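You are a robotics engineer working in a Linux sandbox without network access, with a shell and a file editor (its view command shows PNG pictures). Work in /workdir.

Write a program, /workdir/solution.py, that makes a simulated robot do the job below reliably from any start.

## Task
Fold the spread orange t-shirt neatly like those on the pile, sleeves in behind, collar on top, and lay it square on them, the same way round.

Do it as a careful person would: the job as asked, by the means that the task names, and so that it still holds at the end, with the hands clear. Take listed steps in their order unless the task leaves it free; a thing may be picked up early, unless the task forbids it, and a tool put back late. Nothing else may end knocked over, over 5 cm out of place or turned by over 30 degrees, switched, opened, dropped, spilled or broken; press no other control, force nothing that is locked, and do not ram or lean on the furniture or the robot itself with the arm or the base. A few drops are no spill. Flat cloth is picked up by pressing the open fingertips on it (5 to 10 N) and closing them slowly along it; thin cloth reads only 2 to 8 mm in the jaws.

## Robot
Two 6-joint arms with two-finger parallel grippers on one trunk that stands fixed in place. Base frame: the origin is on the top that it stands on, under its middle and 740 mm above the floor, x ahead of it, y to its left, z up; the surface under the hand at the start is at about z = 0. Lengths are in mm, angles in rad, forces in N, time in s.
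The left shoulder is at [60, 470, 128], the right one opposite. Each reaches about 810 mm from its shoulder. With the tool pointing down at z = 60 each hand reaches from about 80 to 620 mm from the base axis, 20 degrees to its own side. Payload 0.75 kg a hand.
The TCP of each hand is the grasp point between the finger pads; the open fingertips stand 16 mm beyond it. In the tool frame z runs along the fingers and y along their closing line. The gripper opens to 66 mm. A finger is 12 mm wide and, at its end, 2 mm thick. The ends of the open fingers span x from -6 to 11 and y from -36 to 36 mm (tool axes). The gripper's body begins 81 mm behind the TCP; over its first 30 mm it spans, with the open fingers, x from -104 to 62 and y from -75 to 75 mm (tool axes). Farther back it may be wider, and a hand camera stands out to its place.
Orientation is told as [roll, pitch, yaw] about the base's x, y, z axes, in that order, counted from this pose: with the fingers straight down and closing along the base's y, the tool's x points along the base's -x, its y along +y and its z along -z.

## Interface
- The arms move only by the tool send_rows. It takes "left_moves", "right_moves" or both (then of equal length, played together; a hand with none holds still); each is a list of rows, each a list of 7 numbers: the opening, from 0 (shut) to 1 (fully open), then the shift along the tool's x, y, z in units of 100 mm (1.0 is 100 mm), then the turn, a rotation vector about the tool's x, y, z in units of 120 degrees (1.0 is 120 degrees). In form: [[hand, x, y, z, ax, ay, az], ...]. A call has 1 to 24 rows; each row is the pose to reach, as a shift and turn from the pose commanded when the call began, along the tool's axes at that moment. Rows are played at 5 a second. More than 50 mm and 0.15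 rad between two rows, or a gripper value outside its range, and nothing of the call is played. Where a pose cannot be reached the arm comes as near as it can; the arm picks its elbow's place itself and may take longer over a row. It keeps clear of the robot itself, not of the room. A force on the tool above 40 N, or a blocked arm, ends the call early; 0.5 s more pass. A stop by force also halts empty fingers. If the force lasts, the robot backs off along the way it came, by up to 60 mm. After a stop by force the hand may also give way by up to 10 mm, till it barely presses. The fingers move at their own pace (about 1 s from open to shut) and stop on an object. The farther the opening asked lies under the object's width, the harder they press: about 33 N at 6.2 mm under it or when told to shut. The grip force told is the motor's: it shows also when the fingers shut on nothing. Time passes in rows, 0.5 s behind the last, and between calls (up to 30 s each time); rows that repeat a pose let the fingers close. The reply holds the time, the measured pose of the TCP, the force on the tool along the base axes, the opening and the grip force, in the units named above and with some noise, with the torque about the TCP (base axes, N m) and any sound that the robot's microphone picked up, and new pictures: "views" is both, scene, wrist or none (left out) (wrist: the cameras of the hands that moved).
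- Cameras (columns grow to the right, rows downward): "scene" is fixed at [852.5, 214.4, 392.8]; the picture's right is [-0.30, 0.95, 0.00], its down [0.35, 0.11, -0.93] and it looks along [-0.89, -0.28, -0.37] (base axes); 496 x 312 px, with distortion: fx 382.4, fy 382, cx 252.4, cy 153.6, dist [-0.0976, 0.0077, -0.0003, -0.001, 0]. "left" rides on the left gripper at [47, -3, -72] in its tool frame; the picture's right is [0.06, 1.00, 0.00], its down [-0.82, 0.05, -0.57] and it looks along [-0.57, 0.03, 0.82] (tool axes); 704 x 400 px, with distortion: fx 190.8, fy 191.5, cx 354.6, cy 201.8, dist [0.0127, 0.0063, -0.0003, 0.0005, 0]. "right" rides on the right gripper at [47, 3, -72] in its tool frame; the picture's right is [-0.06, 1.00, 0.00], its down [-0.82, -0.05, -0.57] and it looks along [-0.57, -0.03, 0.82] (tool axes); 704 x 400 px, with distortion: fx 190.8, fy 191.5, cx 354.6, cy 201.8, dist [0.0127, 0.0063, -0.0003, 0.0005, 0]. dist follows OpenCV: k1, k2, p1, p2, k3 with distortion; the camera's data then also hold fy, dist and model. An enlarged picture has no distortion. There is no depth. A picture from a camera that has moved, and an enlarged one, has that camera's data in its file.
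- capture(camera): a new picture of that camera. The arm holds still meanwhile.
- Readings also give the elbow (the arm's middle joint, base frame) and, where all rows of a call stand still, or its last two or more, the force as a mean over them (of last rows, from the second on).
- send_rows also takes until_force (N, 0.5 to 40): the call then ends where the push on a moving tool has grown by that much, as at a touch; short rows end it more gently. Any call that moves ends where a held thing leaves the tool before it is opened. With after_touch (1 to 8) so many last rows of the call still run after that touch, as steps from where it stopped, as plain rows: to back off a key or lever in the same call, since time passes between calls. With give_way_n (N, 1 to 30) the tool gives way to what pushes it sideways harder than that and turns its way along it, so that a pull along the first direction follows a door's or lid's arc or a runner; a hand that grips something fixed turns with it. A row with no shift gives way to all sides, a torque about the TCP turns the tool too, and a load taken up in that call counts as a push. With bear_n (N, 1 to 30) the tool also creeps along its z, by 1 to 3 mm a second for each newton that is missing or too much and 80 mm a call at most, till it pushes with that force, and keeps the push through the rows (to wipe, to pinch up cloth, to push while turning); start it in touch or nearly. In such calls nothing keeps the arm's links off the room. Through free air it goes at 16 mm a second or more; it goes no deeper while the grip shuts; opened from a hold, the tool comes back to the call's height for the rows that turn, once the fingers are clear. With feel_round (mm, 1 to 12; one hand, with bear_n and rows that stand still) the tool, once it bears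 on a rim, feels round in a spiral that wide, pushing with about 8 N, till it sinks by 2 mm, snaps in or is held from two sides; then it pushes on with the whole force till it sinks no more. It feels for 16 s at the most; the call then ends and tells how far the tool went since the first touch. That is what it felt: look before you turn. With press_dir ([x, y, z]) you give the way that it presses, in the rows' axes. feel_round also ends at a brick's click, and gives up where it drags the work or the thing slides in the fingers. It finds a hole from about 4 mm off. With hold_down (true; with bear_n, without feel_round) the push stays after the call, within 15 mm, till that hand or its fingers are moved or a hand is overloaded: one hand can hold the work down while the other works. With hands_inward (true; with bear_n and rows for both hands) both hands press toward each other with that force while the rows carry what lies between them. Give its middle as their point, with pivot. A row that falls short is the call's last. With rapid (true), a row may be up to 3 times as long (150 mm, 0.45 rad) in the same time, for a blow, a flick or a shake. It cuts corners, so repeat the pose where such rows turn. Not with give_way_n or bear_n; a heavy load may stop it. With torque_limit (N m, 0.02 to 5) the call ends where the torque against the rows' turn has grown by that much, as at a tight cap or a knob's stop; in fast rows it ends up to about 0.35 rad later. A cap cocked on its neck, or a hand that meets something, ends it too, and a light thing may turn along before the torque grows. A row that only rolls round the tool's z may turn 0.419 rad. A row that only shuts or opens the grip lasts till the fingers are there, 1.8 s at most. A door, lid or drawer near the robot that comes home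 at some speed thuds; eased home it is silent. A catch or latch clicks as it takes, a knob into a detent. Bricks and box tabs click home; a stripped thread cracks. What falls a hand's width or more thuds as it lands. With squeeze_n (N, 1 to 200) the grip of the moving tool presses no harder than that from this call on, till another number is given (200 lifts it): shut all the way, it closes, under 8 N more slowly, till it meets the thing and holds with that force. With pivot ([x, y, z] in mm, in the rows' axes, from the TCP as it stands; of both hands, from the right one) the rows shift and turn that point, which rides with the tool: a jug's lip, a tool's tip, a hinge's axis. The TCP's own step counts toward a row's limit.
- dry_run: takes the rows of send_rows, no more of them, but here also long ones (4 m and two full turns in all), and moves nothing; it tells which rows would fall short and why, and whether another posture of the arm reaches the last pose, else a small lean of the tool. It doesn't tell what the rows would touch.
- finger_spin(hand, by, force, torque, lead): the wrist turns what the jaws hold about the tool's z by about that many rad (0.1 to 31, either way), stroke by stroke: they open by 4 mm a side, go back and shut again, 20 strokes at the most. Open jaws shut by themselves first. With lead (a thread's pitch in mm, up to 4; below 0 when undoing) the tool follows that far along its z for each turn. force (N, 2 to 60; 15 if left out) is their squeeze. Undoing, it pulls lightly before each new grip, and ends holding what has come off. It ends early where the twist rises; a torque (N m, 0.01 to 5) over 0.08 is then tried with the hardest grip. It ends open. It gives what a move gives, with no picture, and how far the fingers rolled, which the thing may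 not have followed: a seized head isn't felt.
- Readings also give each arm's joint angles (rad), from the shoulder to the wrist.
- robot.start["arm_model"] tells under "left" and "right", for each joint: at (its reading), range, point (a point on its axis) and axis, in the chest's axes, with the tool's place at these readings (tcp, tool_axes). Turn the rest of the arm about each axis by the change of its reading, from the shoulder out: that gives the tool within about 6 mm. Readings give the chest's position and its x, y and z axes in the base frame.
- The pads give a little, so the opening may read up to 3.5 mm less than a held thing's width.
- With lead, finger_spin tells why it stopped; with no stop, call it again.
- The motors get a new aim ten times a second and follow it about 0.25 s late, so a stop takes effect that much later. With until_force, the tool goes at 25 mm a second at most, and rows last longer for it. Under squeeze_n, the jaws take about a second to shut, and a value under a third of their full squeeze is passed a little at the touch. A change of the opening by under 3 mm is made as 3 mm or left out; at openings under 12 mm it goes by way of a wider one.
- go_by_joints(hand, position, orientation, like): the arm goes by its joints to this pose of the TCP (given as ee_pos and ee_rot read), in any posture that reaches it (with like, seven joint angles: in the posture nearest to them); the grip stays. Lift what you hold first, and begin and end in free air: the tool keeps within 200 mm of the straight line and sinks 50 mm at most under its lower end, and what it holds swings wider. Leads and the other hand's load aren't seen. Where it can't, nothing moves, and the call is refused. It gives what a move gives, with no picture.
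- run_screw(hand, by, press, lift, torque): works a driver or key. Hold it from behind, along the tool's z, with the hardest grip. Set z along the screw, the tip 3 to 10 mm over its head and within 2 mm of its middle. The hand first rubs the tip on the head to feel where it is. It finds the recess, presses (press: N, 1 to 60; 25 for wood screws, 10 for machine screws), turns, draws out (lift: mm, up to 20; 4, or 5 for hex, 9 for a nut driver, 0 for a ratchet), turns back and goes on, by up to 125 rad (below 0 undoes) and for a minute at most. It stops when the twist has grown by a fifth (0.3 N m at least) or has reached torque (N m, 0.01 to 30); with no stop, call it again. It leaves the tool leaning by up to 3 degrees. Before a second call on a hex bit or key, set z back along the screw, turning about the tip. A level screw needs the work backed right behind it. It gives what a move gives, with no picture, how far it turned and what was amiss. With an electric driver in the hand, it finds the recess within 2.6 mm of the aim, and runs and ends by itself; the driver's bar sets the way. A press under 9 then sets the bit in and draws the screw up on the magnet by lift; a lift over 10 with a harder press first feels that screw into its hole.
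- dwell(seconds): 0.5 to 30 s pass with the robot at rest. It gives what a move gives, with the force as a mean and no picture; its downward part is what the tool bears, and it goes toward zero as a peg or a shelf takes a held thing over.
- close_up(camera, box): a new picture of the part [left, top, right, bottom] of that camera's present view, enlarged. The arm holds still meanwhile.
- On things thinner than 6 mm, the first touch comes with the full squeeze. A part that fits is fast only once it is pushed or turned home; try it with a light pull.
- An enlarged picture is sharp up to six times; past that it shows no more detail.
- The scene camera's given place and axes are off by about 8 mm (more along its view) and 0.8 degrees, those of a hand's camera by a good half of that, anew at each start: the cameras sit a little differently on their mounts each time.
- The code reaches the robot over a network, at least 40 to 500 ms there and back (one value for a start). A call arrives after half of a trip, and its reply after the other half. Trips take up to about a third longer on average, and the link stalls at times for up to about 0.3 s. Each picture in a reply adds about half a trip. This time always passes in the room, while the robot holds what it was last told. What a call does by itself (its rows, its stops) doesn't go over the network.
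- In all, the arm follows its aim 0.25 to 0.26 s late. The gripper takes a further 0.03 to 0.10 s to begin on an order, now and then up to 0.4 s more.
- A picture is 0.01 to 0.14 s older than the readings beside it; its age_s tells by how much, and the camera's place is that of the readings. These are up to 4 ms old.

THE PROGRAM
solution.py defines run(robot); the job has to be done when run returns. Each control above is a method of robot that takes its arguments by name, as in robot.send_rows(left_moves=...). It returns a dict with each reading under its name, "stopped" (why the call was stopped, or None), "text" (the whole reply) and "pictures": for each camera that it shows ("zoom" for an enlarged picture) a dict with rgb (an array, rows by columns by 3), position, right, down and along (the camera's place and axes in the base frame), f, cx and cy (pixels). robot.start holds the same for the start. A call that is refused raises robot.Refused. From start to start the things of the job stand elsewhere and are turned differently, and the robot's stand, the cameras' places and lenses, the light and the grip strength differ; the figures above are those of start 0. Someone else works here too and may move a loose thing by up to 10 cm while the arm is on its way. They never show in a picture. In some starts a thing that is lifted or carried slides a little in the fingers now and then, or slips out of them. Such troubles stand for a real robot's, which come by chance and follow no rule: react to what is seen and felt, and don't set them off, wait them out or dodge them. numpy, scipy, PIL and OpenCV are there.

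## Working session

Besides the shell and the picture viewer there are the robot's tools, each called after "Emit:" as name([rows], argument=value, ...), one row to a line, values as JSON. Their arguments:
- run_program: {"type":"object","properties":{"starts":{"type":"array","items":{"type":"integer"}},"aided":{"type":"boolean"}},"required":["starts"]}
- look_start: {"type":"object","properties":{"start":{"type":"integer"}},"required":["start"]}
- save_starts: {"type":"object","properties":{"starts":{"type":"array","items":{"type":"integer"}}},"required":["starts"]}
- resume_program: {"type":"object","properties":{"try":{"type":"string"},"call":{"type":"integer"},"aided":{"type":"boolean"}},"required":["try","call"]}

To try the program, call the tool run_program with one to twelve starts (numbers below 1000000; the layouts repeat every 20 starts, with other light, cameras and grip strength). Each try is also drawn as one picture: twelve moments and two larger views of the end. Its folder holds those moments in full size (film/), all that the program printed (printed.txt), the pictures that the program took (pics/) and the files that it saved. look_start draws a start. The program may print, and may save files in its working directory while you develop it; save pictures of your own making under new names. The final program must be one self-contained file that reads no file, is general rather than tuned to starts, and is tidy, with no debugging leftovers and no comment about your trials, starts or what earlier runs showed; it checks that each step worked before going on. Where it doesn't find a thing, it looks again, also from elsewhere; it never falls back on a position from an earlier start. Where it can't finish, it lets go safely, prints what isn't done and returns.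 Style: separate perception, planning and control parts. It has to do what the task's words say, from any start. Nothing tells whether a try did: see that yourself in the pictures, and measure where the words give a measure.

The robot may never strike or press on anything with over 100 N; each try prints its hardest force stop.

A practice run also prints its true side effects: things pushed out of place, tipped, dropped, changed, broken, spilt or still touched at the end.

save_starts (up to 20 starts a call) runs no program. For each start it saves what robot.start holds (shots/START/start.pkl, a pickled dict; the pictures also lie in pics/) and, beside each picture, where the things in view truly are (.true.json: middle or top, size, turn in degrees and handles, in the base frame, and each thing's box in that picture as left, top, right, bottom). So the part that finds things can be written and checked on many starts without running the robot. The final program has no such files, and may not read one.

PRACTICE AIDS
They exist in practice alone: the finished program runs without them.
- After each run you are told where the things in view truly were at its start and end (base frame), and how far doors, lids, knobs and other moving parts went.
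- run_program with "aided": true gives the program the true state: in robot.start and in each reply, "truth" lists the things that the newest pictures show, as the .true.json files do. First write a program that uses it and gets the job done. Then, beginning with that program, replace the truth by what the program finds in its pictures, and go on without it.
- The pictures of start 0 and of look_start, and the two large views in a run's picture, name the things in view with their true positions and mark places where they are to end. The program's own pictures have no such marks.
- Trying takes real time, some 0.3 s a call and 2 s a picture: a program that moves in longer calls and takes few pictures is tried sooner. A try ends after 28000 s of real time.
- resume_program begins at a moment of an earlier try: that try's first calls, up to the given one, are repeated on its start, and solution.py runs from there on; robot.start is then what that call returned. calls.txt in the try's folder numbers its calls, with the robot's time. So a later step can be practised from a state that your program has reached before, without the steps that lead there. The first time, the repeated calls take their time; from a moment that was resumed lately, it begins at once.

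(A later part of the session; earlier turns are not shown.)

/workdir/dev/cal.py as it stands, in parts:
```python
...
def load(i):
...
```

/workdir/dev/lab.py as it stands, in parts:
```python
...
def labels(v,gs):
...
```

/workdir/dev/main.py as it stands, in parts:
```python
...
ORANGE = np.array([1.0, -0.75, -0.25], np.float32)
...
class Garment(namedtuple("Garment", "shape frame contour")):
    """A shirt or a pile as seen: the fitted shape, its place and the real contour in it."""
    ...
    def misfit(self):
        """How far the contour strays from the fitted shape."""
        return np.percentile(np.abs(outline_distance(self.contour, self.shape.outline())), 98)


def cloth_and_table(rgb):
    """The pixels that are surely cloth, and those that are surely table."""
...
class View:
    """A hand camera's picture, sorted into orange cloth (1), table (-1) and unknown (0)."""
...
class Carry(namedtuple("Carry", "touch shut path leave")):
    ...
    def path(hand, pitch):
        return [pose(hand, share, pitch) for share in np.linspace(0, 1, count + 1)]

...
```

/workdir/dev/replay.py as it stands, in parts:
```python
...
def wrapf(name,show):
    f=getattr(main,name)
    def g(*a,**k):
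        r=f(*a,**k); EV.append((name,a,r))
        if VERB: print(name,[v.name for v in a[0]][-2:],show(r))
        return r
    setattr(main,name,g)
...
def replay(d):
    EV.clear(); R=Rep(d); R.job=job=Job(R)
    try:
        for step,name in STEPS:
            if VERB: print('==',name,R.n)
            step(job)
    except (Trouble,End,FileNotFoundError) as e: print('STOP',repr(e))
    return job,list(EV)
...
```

Emit:
run_program(starts=[120382,234563,345744,456925,568107,679288,780469,891650,902831,14012,25193,36374])

```text
start 120382: the program ran to its end; ended at 211 s after 85 calls; force stops 0; side effects: none; picture: runs/071_start120382/film.png
truly, at the start (base frame, mm): orange t-shirt middle [356.0, 129.0, 2.0], its own corners (two of the hem, then the upper outer ends) [[594.0, 286.0, 2.0], [580.0, -47.0, 2.0], [231.0, -118.0, 3.0], [252.0, 386.0, 3.0]], the middle of its top edge [153.0, 138.0, 2.0], 100% lying open; folded orange t-shirt middle [437.0, -297.0, 31.0], turned 91.0 degrees; folded orange t-shirt middle [439.0, -300.0, 10.0], turned 89.0 degrees
truly, at the end (base frame, mm): orange t-shirt middle [444.0, -301.0, 54.0], its own corners (two of the hem, then the upper outer ends) [[338.0, -332.0, 58.0], [337.0, -255.0, 52.0], [431.0, -328.0, 56.0], [472.0, -313.0, 46.0]], the middle of its top edge [339.0, -311.0, 58.0], 26% lying open; folded orange t-shirt middle [437.0, -298.0, 31.0], turned 91.0 degrees; folded orange t-shirt middle [439.0, -300.0, 10.0], turned 89.0 degrees
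The shirt lies folded on the pile.

start 234563: the program ran to its end; ended at 223 s after 85 calls; force stops 0; side effects: none; picture: runs/071_start234563/film.png
truly, at the start (base frame, mm): orange t-shirt middle [341.0, 117.0, 2.0], its own corners (two of the hem, then the upper outer ends) [[577.0, 278.0, 2.0], [568.0, -55.0, 2.0], [219.0, -132.0, 3.0], [233.0, 372.0, 3.0]], the middle of its top edge [138.0, 122.0, 2.0], 100% lying open; folded orange t-shirt middle [437.0, -297.0, 31.0], turned 91.0 degrees; folded orange t-shirt middle [439.0, -300.0, 10.0], turned 89.0 degrees
truly, at the end (base frame, mm): orange t-shirt middle [446.0, -302.0, 53.0], its own corners (two of the hem, then the upper outer ends) [[345.0, -337.0, 52.0], [336.0, -260.0, 52.0], [434.0, -330.0, 56.0], [455.0, -307.0, 46.0]], the middle of its top edge [346.0, -305.0, 58.0], 27% lying open; folded orange t-shirt middle [437.0, -297.0, 31.0], turned 91.0 degrees; folded orange t-shirt middle [439.0, -300.0, 10.0], turned 89.0 degrees
The shirt lies folded on the pile.

start 345744: the program ran to its end; ended at 218 s after 85 calls; force stops 0; side effects: none; picture: runs/071_start345744/film.png
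truly, at the start (base frame, mm): orange t-shirt middle [351.0, 167.0, 2.0], its own corners (two of the hem, then the upper outer ends) [[605.0, 296.0, 2.0], [554.0, -33.0, 2.0], [198.0, -65.0, 3.0], [277.0, 434.0, 3.0]], the middle of its top edge [151.0, 198.0, 2.0], 100% lying open; folded orange t-shirt middle [437.0, -297.0, 31.0], turned 91.0 degrees; folded orange t-shirt middle [439.0, -300.0, 10.0], turned 89.0 degrees
truly, at the end (base frame, mm): orange t-shirt middle [449.0, -294.0, 53.0], its own corners (two of the hem, then the upper outer ends) [[346.0, -340.0, 52.0], [334.0, -259.0, 53.0], [436.0, -320.0, 56.0], [449.0, -311.0, 47.0]], the middle of its top edge [350.0, -308.0, 58.0], 27% lying open; folded orange t-shirt middle [437.0, -298.0, 31.0], turned 91.0 degrees; folded orange t-shirt middle [439.0, -300.0, 10.0], turned 89.0 degrees
The shirt lies folded on the pile.

start 456925: the program ran to its end; ended at 242 s after 86 calls; force stops 0; side effects: none; picture: runs/071_start456925/film.png
truly, at the start (base frame, mm): orange t-shirt middle [352.0, 139.0, 2.0], its own corners (two of the hem, then the upper outer ends) [[577.0, 314.0, 2.0], [590.0, -18.0, 2.0], [247.0, -118.0, 3.0], [227.0, 386.0, 3.0]], the middle of its top edge [149.0, 131.0, 2.0], 100% lying open; folded orange t-shirt middle [437.0, -297.0, 31.0], turned 91.0 degrees; folded orange t-shirt middle [439.0, -300.0, 10.0], turned 89.0 degrees
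truly, at the end (base frame, mm): orange t-shirt middle [446.0, -296.0, 53.0], its own corners (two of the hem, then the upper outer ends) [[342.0, -350.0, 49.0], [336.0, -259.0, 52.0], [433.0, -316.0, 50.0], [429.0, -267.0, 46.0]], the middle of its top edge [345.0, -303.0, 56.0], 28% lying open; folded orange t-shirt middle [437.0, -300.0, 31.0], turned 91.0 degrees; folded orange t-shirt middle [439.0, -300.0, 10.0], turned 89.0 degrees
The shirt lies folded on the pile.

start 568107: the program ran to its end; ended at 238 s after 80 calls; force stops 0; side effects: none; picture: runs/071_start568107/film.png
truly, at the start (base frame, mm): orange t-shirt middle [333.0, 154.0, 2.0], its own corners (two of the hem, then the upper outer ends) [[542.0, 348.0, 2.0], [583.0, 17.0, 2.0], [250.0, -110.0, 3.0], [188.0, 391.0, 3.0]], the middle of its top edge [132.0, 130.0, 2.0], 100% lying open; folded orange t-shirt middle [437.0, -297.0, 31.0], turned 91.0 degrees; folded orange t-shirt middle [439.0, -300.0, 10.0], turned 89.0 degrees
truly, at the end (base frame, mm): orange t-shirt middle [434.0, -68.0, 12.0], its own corners (two of the hem, then the upper outer ends) [[325.0, -110.0, 17.0], [324.0, -37.0, 11.0], [430.0, -99.0, 17.0], [449.0, -87.0, 4.0]], the middle of its top edge [337.0, -74.0, 6.0], 28% lying open; folded orange t-shirt middle [437.0, -297.0, 31.0], turned 91.0 degrees; folded orange t-shirt middle [439.0, -300.0, 10.0], turned 89.0 degrees
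Stopped: the shirt has rucked up. Not done: laying it square on the pile, patting it flat.

start 679288: the program ran to its end; ended at 239 s after 95 calls; force stops 0; side effects: none; picture: runs/071_start679288/film.png
truly, at the start (base frame, mm): orange t-shirt middle [385.0, 120.0, 2.0], its own corners (two of the hem, then the upper outer ends) [[611.0, 294.0, 2.0], [622.0, -39.0, 2.0], [278.0, -136.0, 3.0], [262.0, 368.0, 3.0]], the middle of its top edge [182.0, 113.0, 2.0], 100% lying open; folded orange t-shirt middle [437.0, -297.0, 31.0], turned 91.0 degrees; folded orange t-shirt middle [439.0, -300.0, 10.0], turned 89.0 degrees
truly, at the end (base frame, mm): orange t-shirt middle [442.0, -293.0, 53.0], its own corners (two of the hem, then the upper outer ends) [[341.0, -330.0, 45.0], [338.0, -257.0, 56.0], [424.0, -314.0, 53.0], [460.0, -301.0, 46.0]], the middle of its top edge [339.0, -290.0, 53.0], 26% lying open; folded orange t-shirt middle [437.0, -297.0, 31.0], turned 91.0 degrees; folded orange t-shirt middle [439.0, -300.0, 10.0], turned 89.0 degrees
The shirt lies folded on the pile.

start 780469: the program ran to its end; ended at 246 s after 86 calls; force stops 0; side effects: none; picture: runs/071_start780469/film.png
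truly, at the start (base frame, mm): orange t-shirt middle [331.0, 111.0, 2.0], its own corners (two of the hem, then the upper outer ends) [[539.0, 306.0, 2.0], [582.0, -24.0, 2.0], [250.0, -154.0, 3.0], [185.0, 347.0, 3.0]], the middle of its top edge [130.0, 85.0, 2.0], 100% lying open; folded orange t-shirt middle [437.0, -297.0, 31.0], turned 91.0 degrees; folded orange t-shirt middle [439.0, -300.0, 10.0], turned 89.0 degrees
truly, at the end (base frame, mm): orange t-shirt middle [447.0, -299.0, 53.0], its own corners (two of the hem, then the upper outer ends) [[343.0, -339.0, 47.0], [340.0, -254.0, 54.0], [431.0, -322.0, 52.0], [445.0, -289.0, 49.0]], the middle of its top edge [346.0, -308.0, 50.0], 28% lying open; folded orange t-shirt middle [437.0, -297.0, 31.0], turned 91.0 degrees; folded orange t-shirt middle [439.0, -300.0, 10.0], turned 89.0 degrees
The shirt lies folded on the pile.

start 891650: the program ran to its end; ended at 212 s after 85 calls; force stops 0; side effects: none; picture: runs/071_start891650/film.png
truly, at the start (base frame, mm): orange t-shirt middle [332.0, 112.0, 2.0], its own corners (two of the hem, then the upper outer ends) [[581.0, 251.0, 2.0], [543.0, -80.0, 2.0], [189.0, -126.0, 3.0], [246.0, 375.0, 3.0]], the middle of its top edge [130.0, 135.0, 2.0], 100% lying open; folded orange t-shirt middle [437.0, -297.0, 31.0], turned 91.0 degrees; folded orange t-shirt middle [439.0, -300.0, 10.0], turned 89.0 degrees
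truly, at the end (base frame, mm): orange t-shirt middle [449.0, -299.0, 53.0], its own corners (two of the hem, then the upper outer ends) [[349.0, -328.0, 57.0], [338.0, -254.0, 52.0], [433.0, -343.0, 55.0], [454.0, -315.0, 47.0]], the middle of its top edge [348.0, -296.0, 57.0], 27% lying open; folded orange t-shirt middle [437.0, -297.0, 31.0], turned 91.0 degrees
The shirt lies folded on the pile.

start 902831: the program ran to its end; ended at 261 s after 86 calls; force stops 0; side effects: none; picture: runs/071_start902831/film.png
truly, at the start (base frame, mm): orange t-shirt middle [345.0, 103.0, 2.0], its own corners (two of the hem, then the upper outer ends) [[572.0, 276.0, 2.0], [581.0, -57.0, 2.0], [237.0, -153.0, 3.0], [223.0, 352.0, 3.0]], the middle of its top edge [142.0, 97.0, 2.0], 100% lying open; folded orange t-shirt middle [437.0, -297.0, 31.0], turned 91.0 degrees; folded orange t-shirt middle [439.0, -300.0, 10.0], turned 89.0 degrees
truly, at the end (base frame, mm): orange t-shirt middle [447.0, -294.0, 53.0], its own corners (two of the hem, then the upper outer ends) [[347.0, -338.0, 54.0], [343.0, -265.0, 52.0], [429.0, -320.0, 51.0], [428.0, -272.0, 46.0]], the middle of its top edge [344.0, -299.0, 57.0], 27% lying open; folded orange t-shirt middle [438.0, -300.0, 31.0], turned 92.0 degrees; folded orange t-shirt middle [439.0, -300.0, 10.0], turned 89.0 degrees
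The shirt lies folded on the pile.

start 14012: the program ran to its end; ended at 214 s after 85 calls; force stops 0; side effects: none; picture: runs/071_start14012/film.png
truly, at the start (base frame, mm): orange t-shirt middle [365.0, 117.0, 2.0], its own corners (two of the hem, then the upper outer ends) [[605.0, 271.0, 2.0], [587.0, -61.0, 2.0], [237.0, -129.0, 3.0], [263.0, 375.0, 3.0]], the middle of its top edge [162.0, 128.0, 2.0], 100% lying open; folded orange t-shirt middle [437.0, -297.0, 31.0], turned 91.0 degrees; folded orange t-shirt middle [439.0, -300.0, 10.0], turned 89.0 degrees
truly, at the end (base frame, mm): orange t-shirt middle [448.0, -303.0, 54.0], its own corners (two of the hem, then the upper outer ends) [[347.0, -336.0, 48.0], [343.0, -265.0, 59.0], [432.0, -327.0, 51.0], [446.0, -290.0, 47.0]], the middle of its top edge [346.0, -303.0, 55.0], 27% lying open; folded orange t-shirt middle [437.0, -299.0, 31.0], turned 91.0 degrees; folded orange t-shirt middle [439.0, -300.0, 10.0], turned 89.0 degrees
The shirt lies folded on the pile.

start 25193: the program ran to its end; ended at 244 s after 86 calls; force stops 0; side effects: none; picture: runs/071_start25193/film.png
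truly, at the start (base frame, mm): orange t-shirt middle [332.0, 110.0, 2.0], its own corners (two of the hem, then the upper outer ends) [[551.0, 292.0, 2.0], [575.0, -40.0, 2.0], [235.0, -150.0, 3.0], [199.0, 353.0, 3.0]], the middle of its top edge [130.0, 95.0, 2.0], 100% lying open; folded orange t-shirt middle [437.0, -297.0, 31.0], turned 91.0 degrees; folded orange t-shirt middle [439.0, -300.0, 10.0], turned 89.0 degrees
truly, at the end (base frame, mm): orange t-shirt middle [443.0, -295.0, 53.0], its own corners (two of the hem, then the upper outer ends) [[341.0, -322.0, 47.0], [336.0, -254.0, 53.0], [432.0, -337.0, 54.0], [445.0, -273.0, 46.0]], the middle of its top edge [340.0, -297.0, 50.0], 27% lying open
The shirt lies folded on the pile.

start 36374: the program ran to its end; ended at 237 s after 85 calls; force stops 0; side effects: none; picture: runs/071_start36374/film.png
truly, at the start (base frame, mm): orange t-shirt middle [367.0, 160.0, 2.0], its own corners (two of the hem, then the upper outer ends) [[615.0, 300.0, 2.0], [579.0, -31.0, 2.0], [225.0, -79.0, 3.0], [281.0, 423.0, 3.0]], the middle of its top edge [165.0, 182.0, 2.0], 100% lying open; folded orange t-shirt middle [437.0, -297.0, 31.0], turned 91.0 degrees; folded orange t-shirt middle [439.0, -300.0, 10.0], turned 89.0 degrees
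truly, at the end (base frame, mm): orange t-shirt middle [447.0, -296.0, 52.0], its own corners (two of the hem, then the upper outer ends) [[348.0, -349.0, 43.0], [338.0, -257.0, 49.0], [433.0, -317.0, 50.0], [430.0, -290.0, 46.0]], the middle of its top edge [346.0, -304.0, 46.0], 27% lying open; folded orange t-shirt middle [437.0, -300.0, 31.0], turned 91.0 degrees
The shirt lies folded on the pile.
```

```bash
cd /workdir/dev; python3 replay.py 071_start568107; cat t15.py; python3 t15.py 071_start568107 -1; ls ../runs/071_start568107/pics | grep png | tail -14
```

```text
== finding the shirt 0
== finding the pile 7
measure ['013_right', '014_right'] c [ 448.2 -297.7] a -177.3 WLH [181.5 218.   35.5] misfit 13.2
measure ['013_right', '014_right'] c [ 436.9 -297.5] a 2.5 WLH [184.1 214.5  34.5] misfit 11.9
== folding the sides and sleeves in 10
still_there ['016_left', '016_right'] True
measure ['023_left', '023_right'] c [316.2  51.2] a -85.8 WLH [333.7 450.5   2.5] misfit 3.5
still_there ['025_left', '025_right'] True
measure ['034_left', '034_right'] c [305.3  52.1] a -85.4 WLH [186.7 450.4   5.5] misfit 4.6
still_there ['036_left', '036_right'] True
measure ['045_left', '045_right'] c [306.2  50.2] a -88.3 WLH [181.2 451.9   8.5] misfit 7.2
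== folding the collar half on top 32
still_there ['047_left', '047_right'] True
measure ['054_left', '054_right'] c [333.4  -4.4] a -178.6 WLH [180.3 445.5   8.5] misfit 12.9
still_there ['056_left', '056_right'] False
measure ['057_left', '057_right'] c [333.8  -4.4] a -178.6 WLH [181.  446.6   8.5] misfit 10.2
measure ['059_right', '060_right'] c [ 436.8 -298.3] a 2.4 WLH [184.1 214.5  34.5] misfit 15.5
measure ['071_right', '072_right'] c [215.3 -11.6] a 0.6 WLH [188.5 216.6  23. ] misfit 7.0
== laying it square on the pile 51
measure ['074_right', '075_right'] c [ 435.  -298.9] a 1.6 WLH [184.1 214.5  34.5] misfit 16.4
still_there ['076_right'] True
measure ['081_right', '083_right'] c [430.9 -44.4] a 3.4 WLH [185.9 216.8  23. ] misfit 7.9
measure ['084_right', '085_right'] c [ 437.  -298.8] a 1.8 WLH [184.1 214.5  34.5] misfit 14.6
still_there ['087_right'] False
measure ['088_right', '089_right'] c [432.2 -41.9] a 3.5 WLH [190.4 219.   23. ] misfit 74.5
measure ['091_right', '092_right'] c [429.3  -4.5] a 3.1 WLH [265.8 218.8  23. ] misfit 133.3
measure ['093_right', '095_right'] c [ 435.7 -298.4] a 2.2 WLH [184.1 214.5  34.5] misfit 16.9
measure ['096_right', '097_right'] c [452.3   3.6] a 2.6 WLH [277.7 264.6  23. ] misfit 137.4
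measure ['099_right', '100_right'] c [432.3 -42.9] a 3.1 WLH [186.4 219.5  23. ] misfit 7.5
STOP FileNotFoundError(2, 'No such file or directory')
import replay as RP; from replay import *
RP.VERB=False
ims=[]
n,i=sys.argv[1],int(sys.argv[2])
ev=[e for e in pickle.load(open(f'/tmp/ev_{n}.pkl','rb')) if e[0]=='measure']; _,a,r=ev[i]
vs=[View(v.arm,*v.src) for v in a[0]]
g=main.measure(vs,*a[1:]); print(desc(g), a[2].world(a[1].middle))
R,K=480,.95
for v in vs:
    im=ortho(v,g.centre,g.shape.height/2,R,K,g)
    cv2.polylines(im,[np.rint((R+g.centre-g.border)[:,::-1]*K).astype(np.int32)],True,(0,200,0),1); ims.append(im)
tile(ims,2)
c [432.3 -42.9] a 3.1 WLH [186.4 219.5  23. ] misfit 7.5 [430. -25.]
095_right.png
096_left.png
096_right.png
097_right.png
099_left.png
099_right.png
100_right.png
101_right.png
106_left.png
106_right.png
107_right.png
108_left.png
108_right.png
110_right.png
```

View /tmp/a.png

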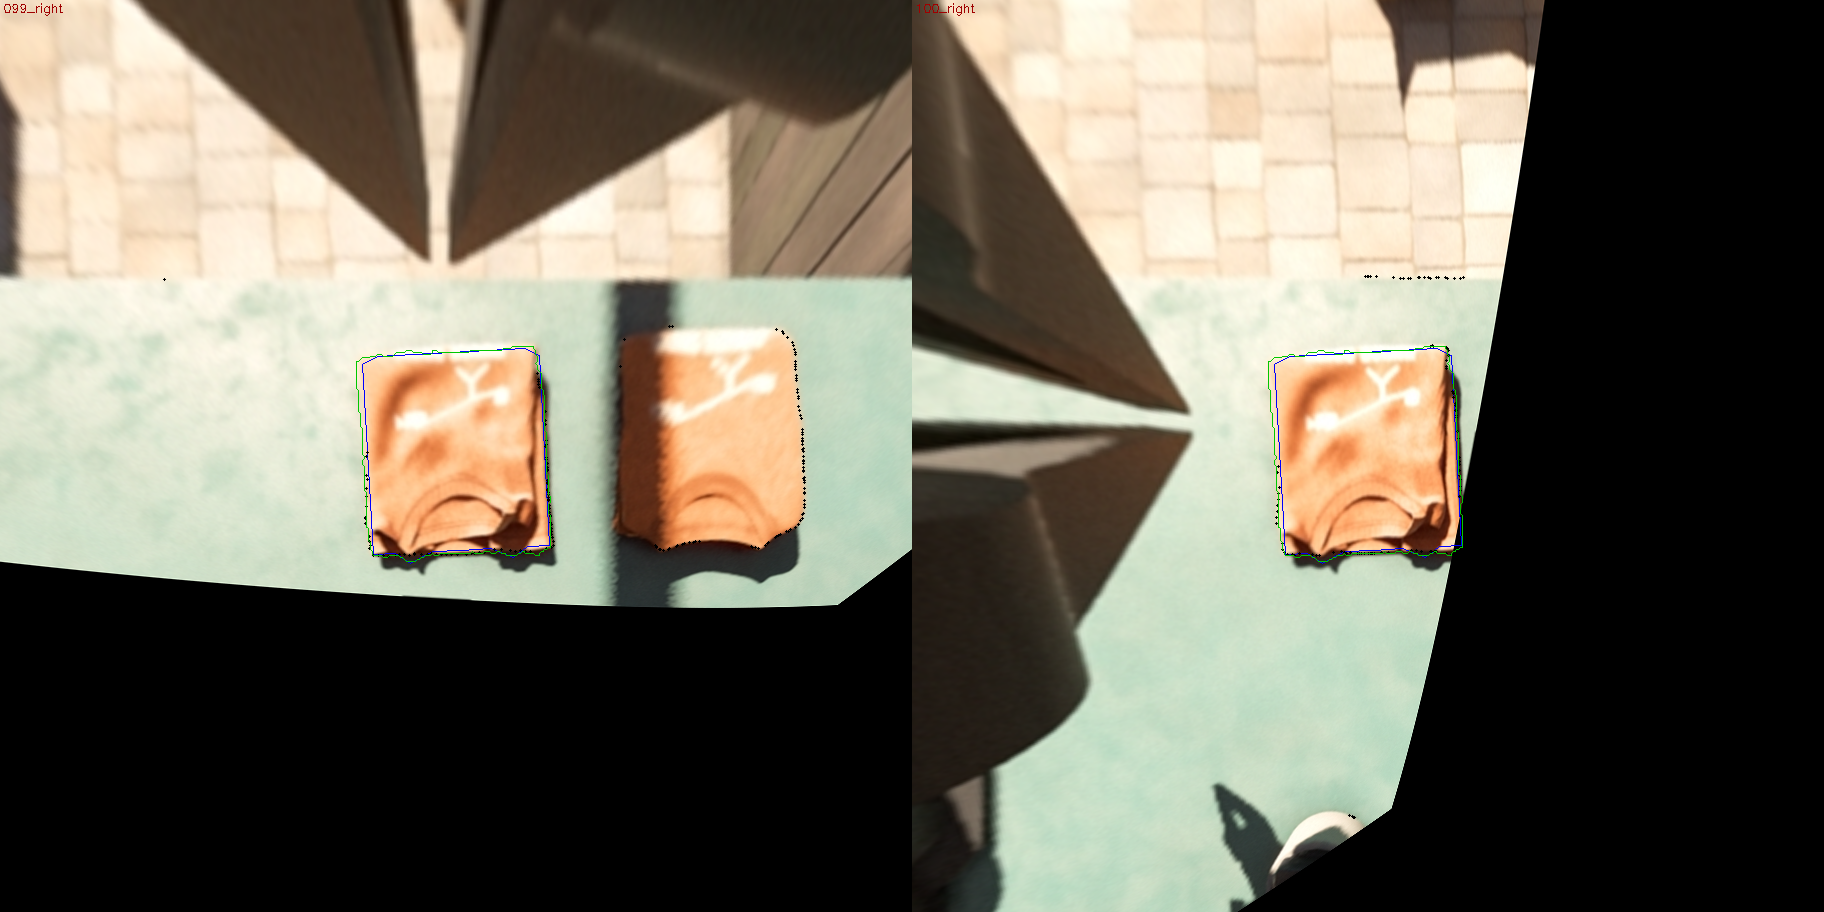

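```bash
cd /workdir/dev; cat off.py; cat reg.py; cat > t30.py <<'E'
import sys,cv2,numpy as np; sys.path.insert(0,'/workdir/dev'); import main
d='/workdir/runs/'+sys.argv[1]+'/pics/'
ims=[]
for n in sys.argv[2:]:
    im=cv2.imread(d+n+'.png'); rgb=cv2.GaussianBlur(im[...,::-1].astype(np.float32),(0,0),.8)
    c,t=main.cloth_and_table(rgb); k=np.full_like(im,128); k[c]=(0,120,255); k[t]=(200,160,0)
    w=rgb@main.ORANGE/(rgb.max(2)+12); g=rgb[...,1]
    u=np.median(np.append(w[(w<0)&(g>60)&(g<245)],-.12))
    cv2.putText(k,f'{n} usual {u:.3f}',(4,18),0,.6,(0,0,0),2); ims.append(np.hstack([im,k]))
cv2.imwrite('/tmp/a.png',np.vstack(ims))
E
python3 t30.py 071_start568107 087_right 091_right 096_right 099_right
```

```text
import sys,pickle,json,glob,os,re; sys.path.insert(0,'/workdir/dev')
import main; from main import *
np.set_printoptions(precision=1,suppress=True,linewidth=200)
S0=pickle.load(open('/workdir/shots/0/start.pkl','rb'))
def pic(f):
    p=json.load(open(f[:-4]+'.json')); p['rgb']=cv2.imread(f)[:,:,::-1].copy()
    for k in('position','right','down','along'): p[k]=np.array(p[k])
    return p
def AX(p):
    u,_,v=np.linalg.svd(np.array([p[k] for k in('right','down','along')]).T); return u@v
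class Run:
    def __init__(s,d):
        s.d=d='/workdir/runs/'+d; n=int(d.split('start')[1])
        s.dump=pickle.load(open(d+'/dump.pkl','rb'))
        st=pickle.load(open(d+'/start.pkl' if os.path.exists(d+'/start.pkl') else f'/workdir/shots/{n}/start.pkl','rb'))
        s.arms={h:Arm(st['arm_model'][h],np.array(st['chest position'])) for h in SIDE}; s.mount={}
        for h in SIDE:
            if s.dump: s.arms[h].errors=np.array(s.dump[0][2]['err'][h])
            A=Rotation.from_euler('xyz',st[h+'_ee_rot']).as_matrix()@FINGERS_DOWN; t=st[h+'_ee_pos']+16*A[:,2]; p=st['pictures'][h]
            s.mount[h]=(A.T@(p['position']-t),A.T@AX(p))
        s.files=sorted(f for f in glob.glob(d+'/pics/*.png') if re.search('(left|right).png',f))
    def view(s,f,shut=True):
        if not f.startswith('/'): f=s.d+'/pics/'+f+'.png'
        h='left' if 'left' in f else 'right'; p=pic(f); A=AX(p)@s.mount[h][1].T
        v=View(s.arms[h],Pose(p['position']-A@s.mount[h][0],A),p,shut); v.rgb=p['rgb']; v.name=f[14:-4].replace('/pics',''); return v
    def garment(s,i,k):
        g=s.dump[i][2][k]; sh=Shape(np.array(g[0]),*g[1:5]); return Garment(sh,Frame(*g[5:]),sh.outline())
def proj(v,P):
    place,axes=v.camera(); q=(np.asarray(P,float)-place)@axes; t=q[...,:2]/np.maximum(q[...,2:],1); return t*v._stretch(t)*v.focus+v.centre
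def ortho(v,c,z,r=150,k=1.5,g=None,edges=True):
    a=np.arange(-r,r,1/k); Y,X=np.meshgrid(c[1]-a,c[0]-a)
    im=cv2.remap(v.rgb,proj(v,np.dstack([X,Y,X*0+z])).astype(np.float32),None,cv2.INTER_CUBIC)[:,:,::-1].copy()
    px=lambda P:np.rint((r+np.array(c)-P)[:,::-1]*k).astype(np.int32)
    if g is not None: cv2.polylines(im,[px(g.frame.world(g.shape.outline()))],True,(255,0,0),1)
    if edges:
        for p in px(v.edges_at(z)[0]): cv2.circle(im,tuple(map(int,p)),1,(0,0,0),-1)
    cv2.putText(im,v.name,(3,12),0,.4,(0,0,160),1)
    return im
def tile(ims,cols,out='/tmp/a.png'):
    while len(ims)%cols: ims.append(ims[0]*0)
    cv2.imwrite(out,np.vstack([np.hstack(ims[k:k+cols]) for k in range(0,len(ims),cols)]))
def kind(v,box=(0,0,704,240),k=0.9):
    im=v.rgb[:,:,::-1].copy(); im[v.kind>0]=im[v.kind>0]*.75+[0,0,63]; im[v.kind<0]=im[v.kind<0]*.75+[63,0,0]
    im=cv2.resize(im[box[1]:box[3],box[0]:box[2]],None,fx=k,fy=k,interpolation=cv2.INTER_NEAREST)
    t=v.edge_rays[:len(v.edge_rays)//2,:2]
    for p in (t*v._stretch(t)*v.focus+v.centre-box[:2]+.5)*k: cv2.circle(im,tuple(map(int,p)),1,(0,255,0),-1)
    return im
import replay as RP; from replay import *
RP.VERB=False
st=[0,0,0]; M=[]
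for f in sorted(glob.glob('/tmp/ds/0*.pkl'))[int(sys.argv[1])::2]:
    ev,pile=pickle.load(open(f,'rb')); name=f[8:-4]
    if pile is None or 'start315' in f or 'start1015' in f: continue
    cache={}; k=0; cost=[]
    for n,vs,a,r in ev:
        for fn,arm,rd,shut in vs:
            if fn not in cache: cache[fn]=View(arm,rd,pic(fn),shut)
        V=[cache[x[0]] for x in vs]; tag=name+' '+vs[-1][0][-13:-4]
        if n=='calibrate':
            e0=[x.errors for x in a[0]]; q=main.calibrate(V,*a)
            d=max(np.abs(q[1].origin-r[1].origin).max(),np.abs(q[0].size-r[0].size).max())
            if d>2.5 or np.sort(q[2])[1]<.7: print(tag,'CAL',r[1].origin,r[0].size,'%.2f'%np.sort(r[2])[1],'->',q[1].origin,q[0].size,'%.2f'%np.sort(q[2])[1])
            for x,e in zip(a[0],e0): x.errors=e
        elif n=='measure':
            q=main.measure(V,*a); k+=1
            if k<=2: cost.append((abs(wrap(q.frame.angle))>1,np.minimum(edge_misses(V,q.shape,q.frame)**2,100).sum()))
            if k==2:
                c=dict(cost)
                if c[True]-c[False]<1200: print(tag,'WAY',c[True]-c[False])
            if k<=2 and cost[-1][0]: continue
            d=max(np.abs(q.centre-r.centre).max(),np.abs(q.shape.size-r.shape.size).max())
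            if d>4 or q.misfit()>25: print(tag,desc(r),'->',desc(q))
        elif n=='still_there':
            q=main.still_there(V,*a); st[0]+=1; st[1]+=not r; st[2]+=not q
        elif n=='search':
            q=main.search(V,*a) if len(a)>1 or not a[0].is_packet else None
            if q and (q[1]<.62): print(tag,'score %.2f -> %.2f'%(r[1],q[1]),len(a[0].folded),a[0].is_packet)
print('hover alarms',st)
```

View /tmp/a.png

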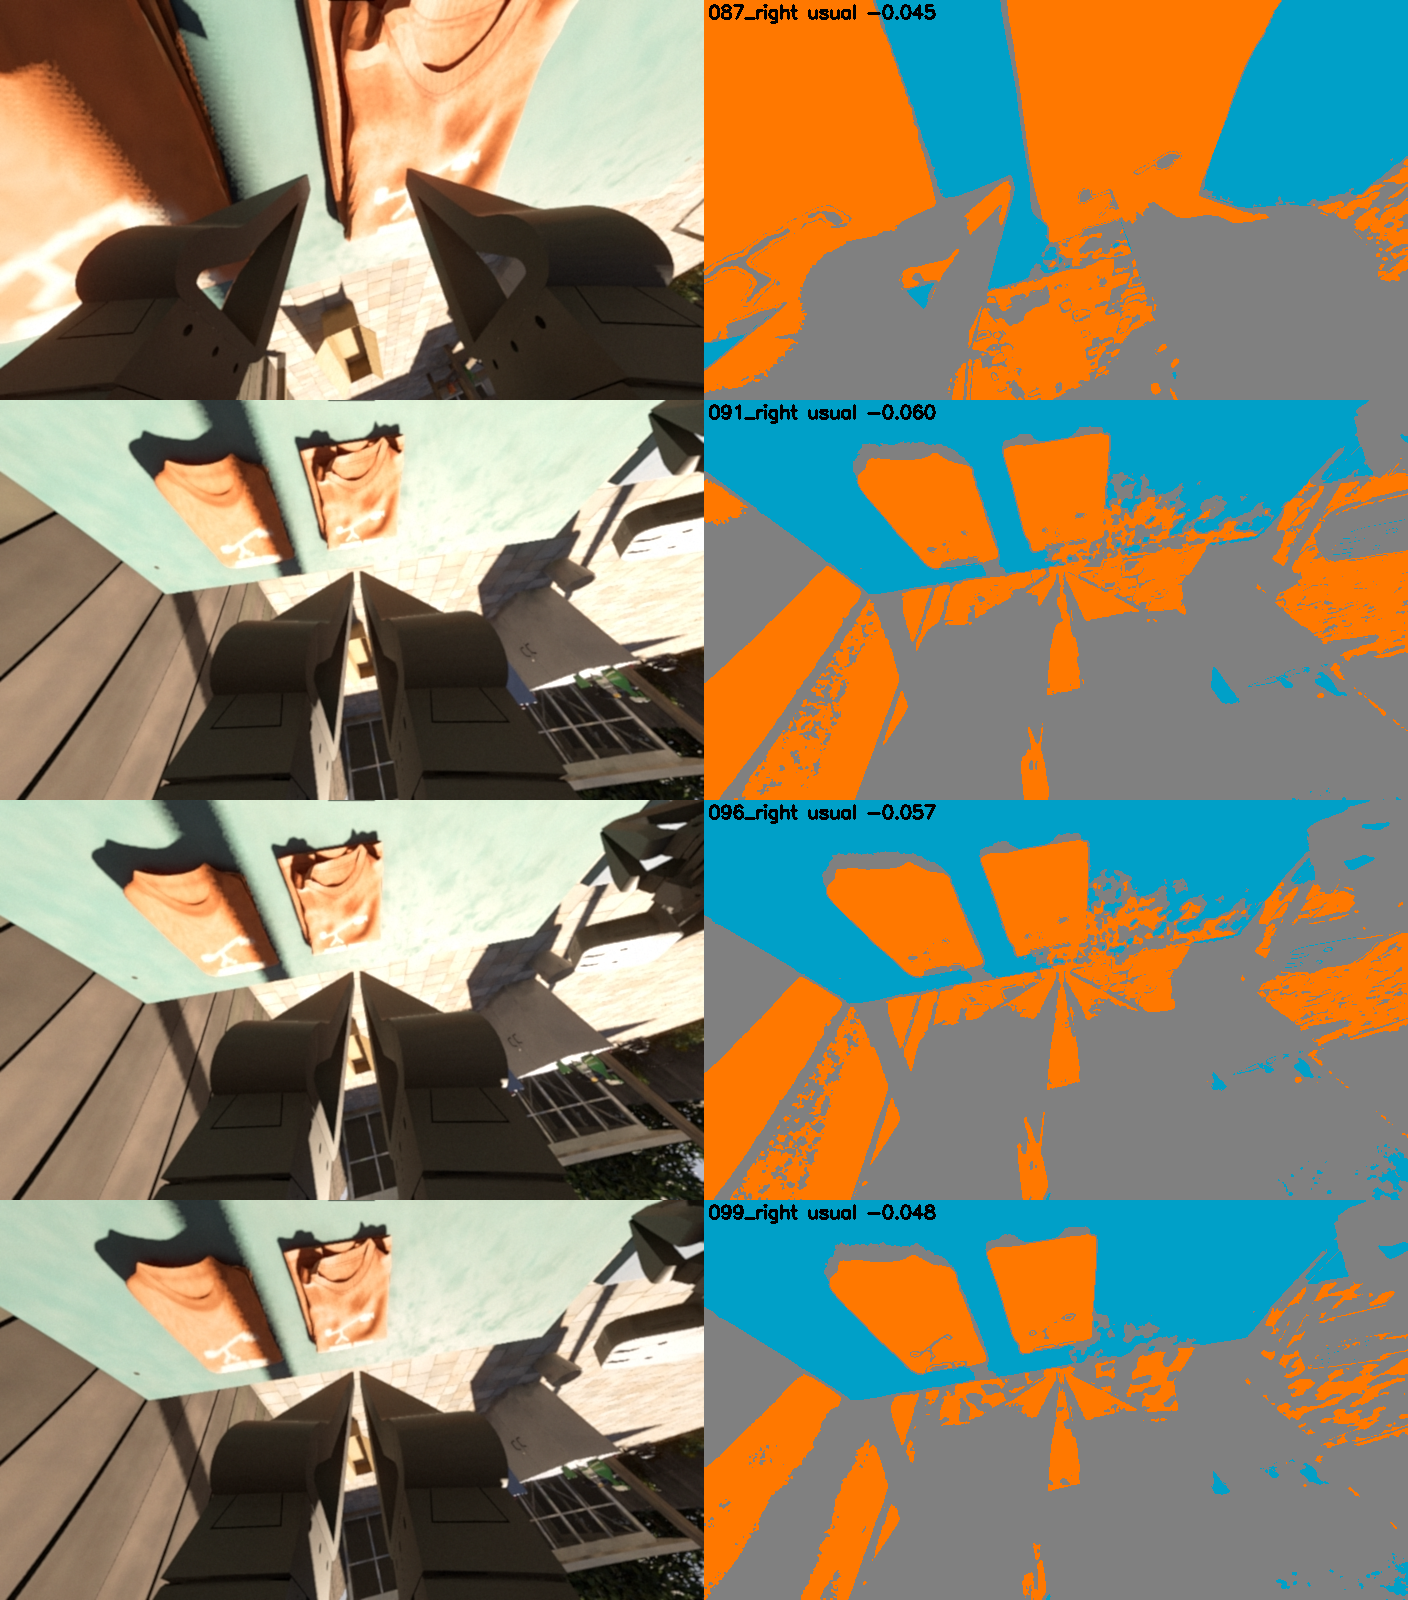

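```bash
cd /workdir; cmp solution.py dev/main.py && echo same; ls /tmp/ds | wc -l; ls /tmp/ds | cut -c1-3 | sort | uniq -c; grep -l "/tmp/ds" dev/*.py; cd dev; python3 - <<'E'
import cv2,numpy as np,main
for n,box in (('091_right',(408,80,540,130)),('096_right',(392,80,520,130))):
    im=cv2.imread('/workdir/runs/071_start568107/pics/'+n+'.png'); rgb=cv2.GaussianBlur(im[...,::-1].astype(np.float32),(0,0),.8)
    c,t=main.cloth_and_table(rgb); s=np.s_[box[1]:box[3],box[0]:box[2]]
    p=rgb[s][c[s]]; print(n,len(p),np.percentile(p,[1,10,50,90,99],axis=0).round().T, np.percentile(p[:,1]-p[:,2],[1,50,99]))
E
```

```text
same
108
      1 032
     11 033
      1 034
      2 039
      1 041
      7 044
      5 045
      1 047
      7 048
      2 049
      4 050
      2 051
      4 052
     12 053
     12 054
     12 057
     12 058
     12 067
dev/ds.py
dev/lab.py
dev/reg.py
091_right 1304 [[252. 253. 254. 255. 255.]
 [253. 254. 255. 255. 255.]
 [234. 236. 238. 241. 244.]] [10.96037079 16.53914642 20.04607544]
096_right 1538 [[252. 253. 254. 255. 255.]
 [253. 254. 255. 255. 255.]
 [233. 235. 238. 241. 243.]] [11.29893204 16.76909637 20.96810379]
```

```bash
cd /workdir/dev; cat ds.py; echo ------; cat lab.py; ls -la /tmp/*.npz /tmp/*.npy /tmp/lab* 2>/dev/null | head
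```

```text
import replay as RP; from replay import *
RP.VERB=False
wrapf('calibrate',str); wrapf('search',str)
runs=[d for d in sorted(os.listdir('/workdir/runs')) if d[:3] in ('053','054','057','058','067')]
old=[d for d in sorted(os.listdir('/workdir/runs')) if '026'<=d[:3]<'053' and os.path.exists(f'/workdir/runs/{d}/pics/001_left.png')]
seen={d.split('start')[1] for d in runs}
for d in old[::-1]:
    if d.split('start')[1] not in seen: seen.add(d.split('start')[1]); runs.append(d)
print(len(runs))
for d in runs[int(sys.argv[1])::2]:
    if d[:3]<'053': RP.STEPS=STEPS[:2]
    try: job,ev=RP.replay(d)
    except Exception as e: print(d,repr(e)); continue
    out=[]
    for n,a,r in ev:
        vs=[(f'/workdir/runs/{d}/pics/{v.name}.png',v.arm,v.src[0],v.src[2]) for v in a[0]]
        out.append((n,vs,a[1:],r))
    pickle.dump((out,job.pile),open(f'/tmp/ds/{d}.pkl','wb'))
------
from replay import *
def labels(v,gs):
    H,W=v.rgb.shape[:2]; yy,xx=np.mgrid[0:H:3,0:W:3]; px=np.c_[xx.ravel(),yy.ravel()].astype(float)
    place,axes=v.camera(); r=v._rays(px)@axes.T
    def at(z): return place[:2]+r[:,:2]*(z-place[2])/np.minimum(r[:,2:],-.01)
    P=at(0); ok=(np.hypot(*(P-place[:2]).T)<2*place[2])&(P[:,0]>70)&(P[:,0]<595)&(np.abs(P[:,1])<430)&(np.hypot(P[:,0]-60,np.abs(P[:,1])-470)>170)
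    F=np.vstack([SHUT_FINGERS,SHUT_FINGERS[::-1]*[-1,1]])*v.focus+v.centre
    ok&=cv2.fillPoly(np.ones((H,W),np.uint8),[F.astype(np.int32)],0)[::3,::3].ravel()>0
    lab=np.where(ok,-1,0)
    for g in gs:
        m=fill(g.frame.world(g.shape.outline()),4.); d=4*(cv2.distanceTransform(m,2,3)-cv2.distanceTransform(1-m,2,3))
        D=[map_coordinates(d,((at(z)-MAP_CORNER)/4).T[::-1],order=0,mode='nearest') for z in (0,g.shape.height*1.4)]
        lab[np.max(D,0)>-14]=0; lab[ok&(np.min(D,0)>12)]=2 if g.shape.is_packet else 1
    return lab.reshape(yy.shape).astype(np.int8)
out=[]
for f in sorted(glob.glob('/tmp/ds/0*.pkl'))[int(sys.argv[1])::2]:
    ev,pile=pickle.load(open(f,'rb'))
    if pile is None or 'start315' in f or 'start1015' in f: continue
    for n,vs,a,r in ev:
        if n=='calibrate': g=Garment(r[0],r[1],None)
        elif n=='measure' and not r.shape.is_packet: g=r
        else: continue
        for fn,arm,rd,shut in vs:
            v=View(arm,rd,pic(fn),shut); rgb=cv2.GaussianBlur(np.asarray(v.rgb,np.float32),(0,0),.8)
            out.append((fn,np.rint(rgb[:210:3,::3]).astype(np.uint8),labels(v,(g,pile))[:70]))
pickle.dump(out,open(f'/tmp/lab{sys.argv[1]}.pkl','wb'))
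-rw-r--r-- 1 agent agent 65930767 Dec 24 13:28 /tmp/lab0.pkl
-rw-r--r-- 1 agent agent 63952870 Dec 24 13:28 /tmp/lab1.pkl
```

```bash
cd /workdir/dev; export OMP_NUM_THREADS=1 OPENBLAS_NUM_THREADS=1
cat > ds2.py <<'E'
import replay as RP; from replay import *
RP.VERB=False
wrapf('calibrate',str); wrapf('search',str)
for d in sys.argv[1:]:
    try: job,ev=RP.replay(d)
    except Exception as e: print(d,repr(e)); continue
    out=[]
    for n,a,r in ev:
        vs=[(f'/workdir/runs/{d}/pics/{v.name}.png',v.arm,v.src[0],v.src[2]) for v in a[0]]
        out.append((n,vs,a[1:],r))
    pickle.dump((out,job.pile),open(f'/tmp/ds/{d}.pkl','wb'))
E
ls ../runs | grep -E '^0(69|70|71)_' | timeout 570 xargs -P 2 -n 3 python3 ds2.py; ls /tmp/ds | wc -l
```

```text
STOP FileNotFoundError(2, 'No such file or directory')
STOP FileNotFoundError(2, 'No such file or directory')
144
```

```bash
cd /workdir/dev; export OMP_NUM_THREADS=1 OPENBLAS_NUM_THREADS=1
cat > lab2.py <<'E'
exec(open('lab.py').read().split('out=[]')[0])
out=[]
for f in sorted(glob.glob('/tmp/ds/0*.pkl'))[int(sys.argv[1])::2]:
    ev,pile=pickle.load(open(f,'rb'))
    if pile is None or 'start315' in f or 'start1015' in f: continue
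    seen=set(); shirt=None; k=0
    for n,vs,a,r in ev:
        if n=='calibrate': shirt=Garment(r[0],r[1],None)
        elif n=='measure':
            k+=1
            if k>2 and not (30<r.shape.height<42):
                if r.misfit()<25: shirt=r
                elif '568107' not in f: continue
        else: continue
        for fn,arm,rd,shut in vs:
            if fn in seen: continue
            seen.add(fn)
            v=View(arm,rd,pic(fn),shut); rgb=cv2.GaussianBlur(np.asarray(v.rgb,np.float32),(0,0),.8)
            w=rgb@ORANGE/(rgb.max(2)+12); g=rgb[...,1]; u=np.median(np.append(w[(w<0)&(g>60)&(g<245)],-.12))
            out.append((fn,np.rint(rgb[:210:3,::3]).astype(np.uint8),labels(v,(shirt,pile))[:70].copy(),u))
pickle.dump(out,open(f'/tmp/labb{sys.argv[1]}.pkl','wb'))
E
(timeout 570 python3 lab2.py 0 & timeout 570 python3 lab2.py 1; wait); ls -la /tmp/labb*
```

```text
-rw-r--r-- 1 agent agent 149445893 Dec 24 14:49 /tmp/labb0.pkl
-rw-r--r-- 1 agent agent 149577864 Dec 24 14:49 /tmp/labb1.pkl
```

```bash
cd /workdir/dev; python3 - <<'E'
import pickle,numpy as np,collections
np.set_printoptions(linewidth=220,suppress=True)
L=pickle.load(open('/tmp/labb0.pkl','rb'))+pickle.load(open('/tmp/labb1.pkl','rb'))
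print(len(L))
bins=[-10,0,5,8,11,14,17,20,23,26,30,35,40,50,100]
print('bins',bins)
for lo,hi in((-1,-.16),(-.16,-.13),(-.13,-.11),(-.11,-.09),(-.09,-.07),(-.07,-.05),(-.05,0)):
    T=np.zeros(len(bins)-1,int); C=T.copy(); P=T.copy(); n=0
    for fn,rgb,lab,u in L:
        if not lo<u<=hi: continue
        n+=1; p=rgb.astype(int); b=p[...,1]>=250; d=p[...,1]-p[...,2]; r=p[...,0]>=p[...,1]-2
        T+=np.histogram(d[b&r&(lab<0)],bins)[0]; C+=np.histogram(d[b&(lab==1)],bins)[0]; P+=np.histogram(d[b&(lab==2)],bins)[0]
    print(lo,hi,n); print(' T',T); print(' C',C); print(' P',P)
# per picture
rows=[]
for fn,rgb,lab,u in L:
    p=rgb.astype(int); b=p[...,1]>=250; d=p[...,1]-p[...,2]
    c=(b&(lab==1)&(d<25)&(d>10)).sum()/max(1,(lab==1).sum())
    if c>.08: rows.append((round(c,2),fn[14:],round(float(u),3)))
print(len(rows)); print(*sorted(rows)[::-1][:25],sep='\n')
E
python3 replay.py 071_start679288 | tail -22
```

```text
4534
bins [-10, 0, 5, 8, 11, 14, 17, 20, 23, 26, 30, 35, 40, 50, 100]
-1 -0.16 594
 T [ 3711 29806   227    83     3     1     0     0     0     0     0     0     0     0]
 C [ 486 8926  936  791  773 1009 1364 2071 3017 3041 4587 4618 1141  928]
 P [ 151 3226 1103  994  790  656  510  473  396  438  425  198  114  116]
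-0.16 -0.13 1128
 T [ 2022 16877  1333   621   122    11     1     0     0     0     0     0     0     0]
 C [  51 1500  588  570  607  698  694  609  674 1106 3808  716 2710  232]
 P [ 238 4007 1551 1311 1028  760  527  472  377  458  572  413  806  579]
-0.13 -0.11 1133
 T [ 3101 20289  2793  1127   181    72    29    45    18    15    23    16    38    65]
 C [   2  457  433  396  458  464  462  531 1085 2299 4745 2646 3182  372]
 P [ 126 3031 1312 1245  987  710  518  375  286  403  445  326  538  539]
-0.11 -0.09 893
 T [ 1820 13105  1525  1124   613   163     6     3     5     0     0     0     0     0]
 C [   0   33   87  229  533  656  723  970 1503 3054 2144 2702 4493  955]
 P [  67 1845  923  875  758  599  434  292  148  169  269  226  211  284]
-0.09 -0.07 516
 T [ 1331 13846  2129  1840   796   372   160    20     1     1     1     0     0     0]
 C [  12  544  180  202  289  365  480  584  719 1385 1568 1588 2454 7486]
 P [  43 1727  657  693  601  579  423  384  335  323  394  328  714  859]
-0.07 -0.05 174
 T [1522 8883 1341 1153  222  328  475  168    4    7    2    0    0    0]
 C [   0   10   36  100  286  410  795 1180 1415 2639 2890 1546 2335 2330]
 P [ 11 374 195 203 175 180 162 159 124  81 100 120 137  25]
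-0.05 0 96
 T [ 1111 10137   148   233   188   151   231    23     0     0     0     0     0     0]
 C [  30  764  591  754  896 1056 1006  698  568  726 1502 3149 4590 6070]
 P [  3  89  36  58  81  75  63  45  47  62  96  96 186  72]
30
(np.float64(0.66), '045_start202/pics/001_right.png', -0.046)
(np.float64(0.64), '045_start202/pics/004_right.png', -0.133)
(np.float64(0.5), '045_start202/pics/013_right.png', -0.101)
(np.float64(0.49), '045_start202/pics/011_right.png', -0.115)
(np.float64(0.47), '071_start679288/pics/013_right.png', -0.2)
(np.float64(0.42), '054_start403/pics/011_right.png', -0.253)
(np.float64(0.42), '045_start202/pics/010_right.png', -0.031)
(np.float64(0.41), '045_start202/pics/005_right.png', -0.082)
(np.float64(0.39), '047_start2/pics/005_right.png', -0.09)
(np.float64(0.37), '071_start679288/pics/002_right.png', -0.219)
(np.float64(0.35), '044_start208/pics/005_left.png', -0.034)
(np.float64(0.32), '054_start403/pics/051_left.png', -0.06)
(np.float64(0.31), '057_start506/pics/011_left.png', -0.064)
(np.float64(0.3), '071_start679288/pics/004_right.png', -0.22)
(np.float64(0.3), '054_start506/pics/011_left.png', -0.065)
(np.float64(0.27), '069_start3000/pics/010_right.png', -0.049)
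(np.float64(0.27), '045_start202/pics/002_right.png', -0.078)
(np.float64(0.23), '069_start3000/pics/011_right.png', -0.199)
(np.float64(0.22), '071_start14012/pics/008_left.png', -0.066)
(np.float64(0.18), '071_start14012/pics/044_left.png', -0.096)
(np.float64(0.16), '054_start403/pics/014_right.png', -0.234)
(np.float64(0.15), '069_start3000/pics/005_right.png', -0.109)
(np.float64(0.14), '071_start679288/pics/011_right.png', -0.18)
(np.float64(0.14), '071_start14012/pics/052_left.png', -0.098)
(np.float64(0.13), '069_start3000/pics/022_right.png', -0.073)
measure ['013_right', '014_right'] c [ 434.5 -303.4] a 1.3 WLH [178.2 215.6  31.6] misfit 9.6
measure ['013_right', '014_right'] c [ 444.3 -303.3] a -179.6 WLH [175.3 214.8  35.5] misfit 11.1
== folding the sides and sleeves in 10
still_there ['016_left', '016_right'] True
measure ['022_left', '022_right'] c [310.4  48.5] a -86.0 WLH [331.6 450.9   2.5] misfit 4.7
still_there ['024_left', '024_right'] True
measure ['033_left', '033_right'] c [301.3  47.7] a -85.3 WLH [186.  450.    5.5] misfit 3.4
still_there ['035_left', '035_right'] True
measure ['044_left', '044_right'] c [305.5  45.4] a -87.2 WLH [179.9 452.5   8.5] misfit 5.9
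== folding the collar half on top 32
still_there ['046_left', '046_right'] True
measure ['053_left', '053_right'] c [333.8  -3.1] a 179.2 WLH [177.6 446.5   8.5] misfit 11.0
still_there ['055_left', '055_right'] True
measure ['064_right', '066_right'] c [212.8  -4.5] a -0.0 WLH [186.8 210.9  23. ] misfit 9.6
== laying it square on the pile 47
measure ['067_right', '069_right'] c [ 433.7 -303.6] a 1.6 WLH [178.2 215.6  31.6] misfit 8.6
still_there ['070_right'] True
measure ['075_right', '076_right'] c [430.4 -51.8] a 2.1 WLH [189.5 206.   23. ] misfit 7.4
measure ['078_right', '079_right'] c [ 434.3 -303.1] a 1.8 WLH [178.2 215.6  31.6] misfit 9.1
still_there ['080_right'] True
measure ['089_right', '090_right'] c [431.7 -40. ] a 1.0 WLH [183.4 207.8  23. ] misfit 9.5
STOP FileNotFoundError(2, 'No such file or directory')
```

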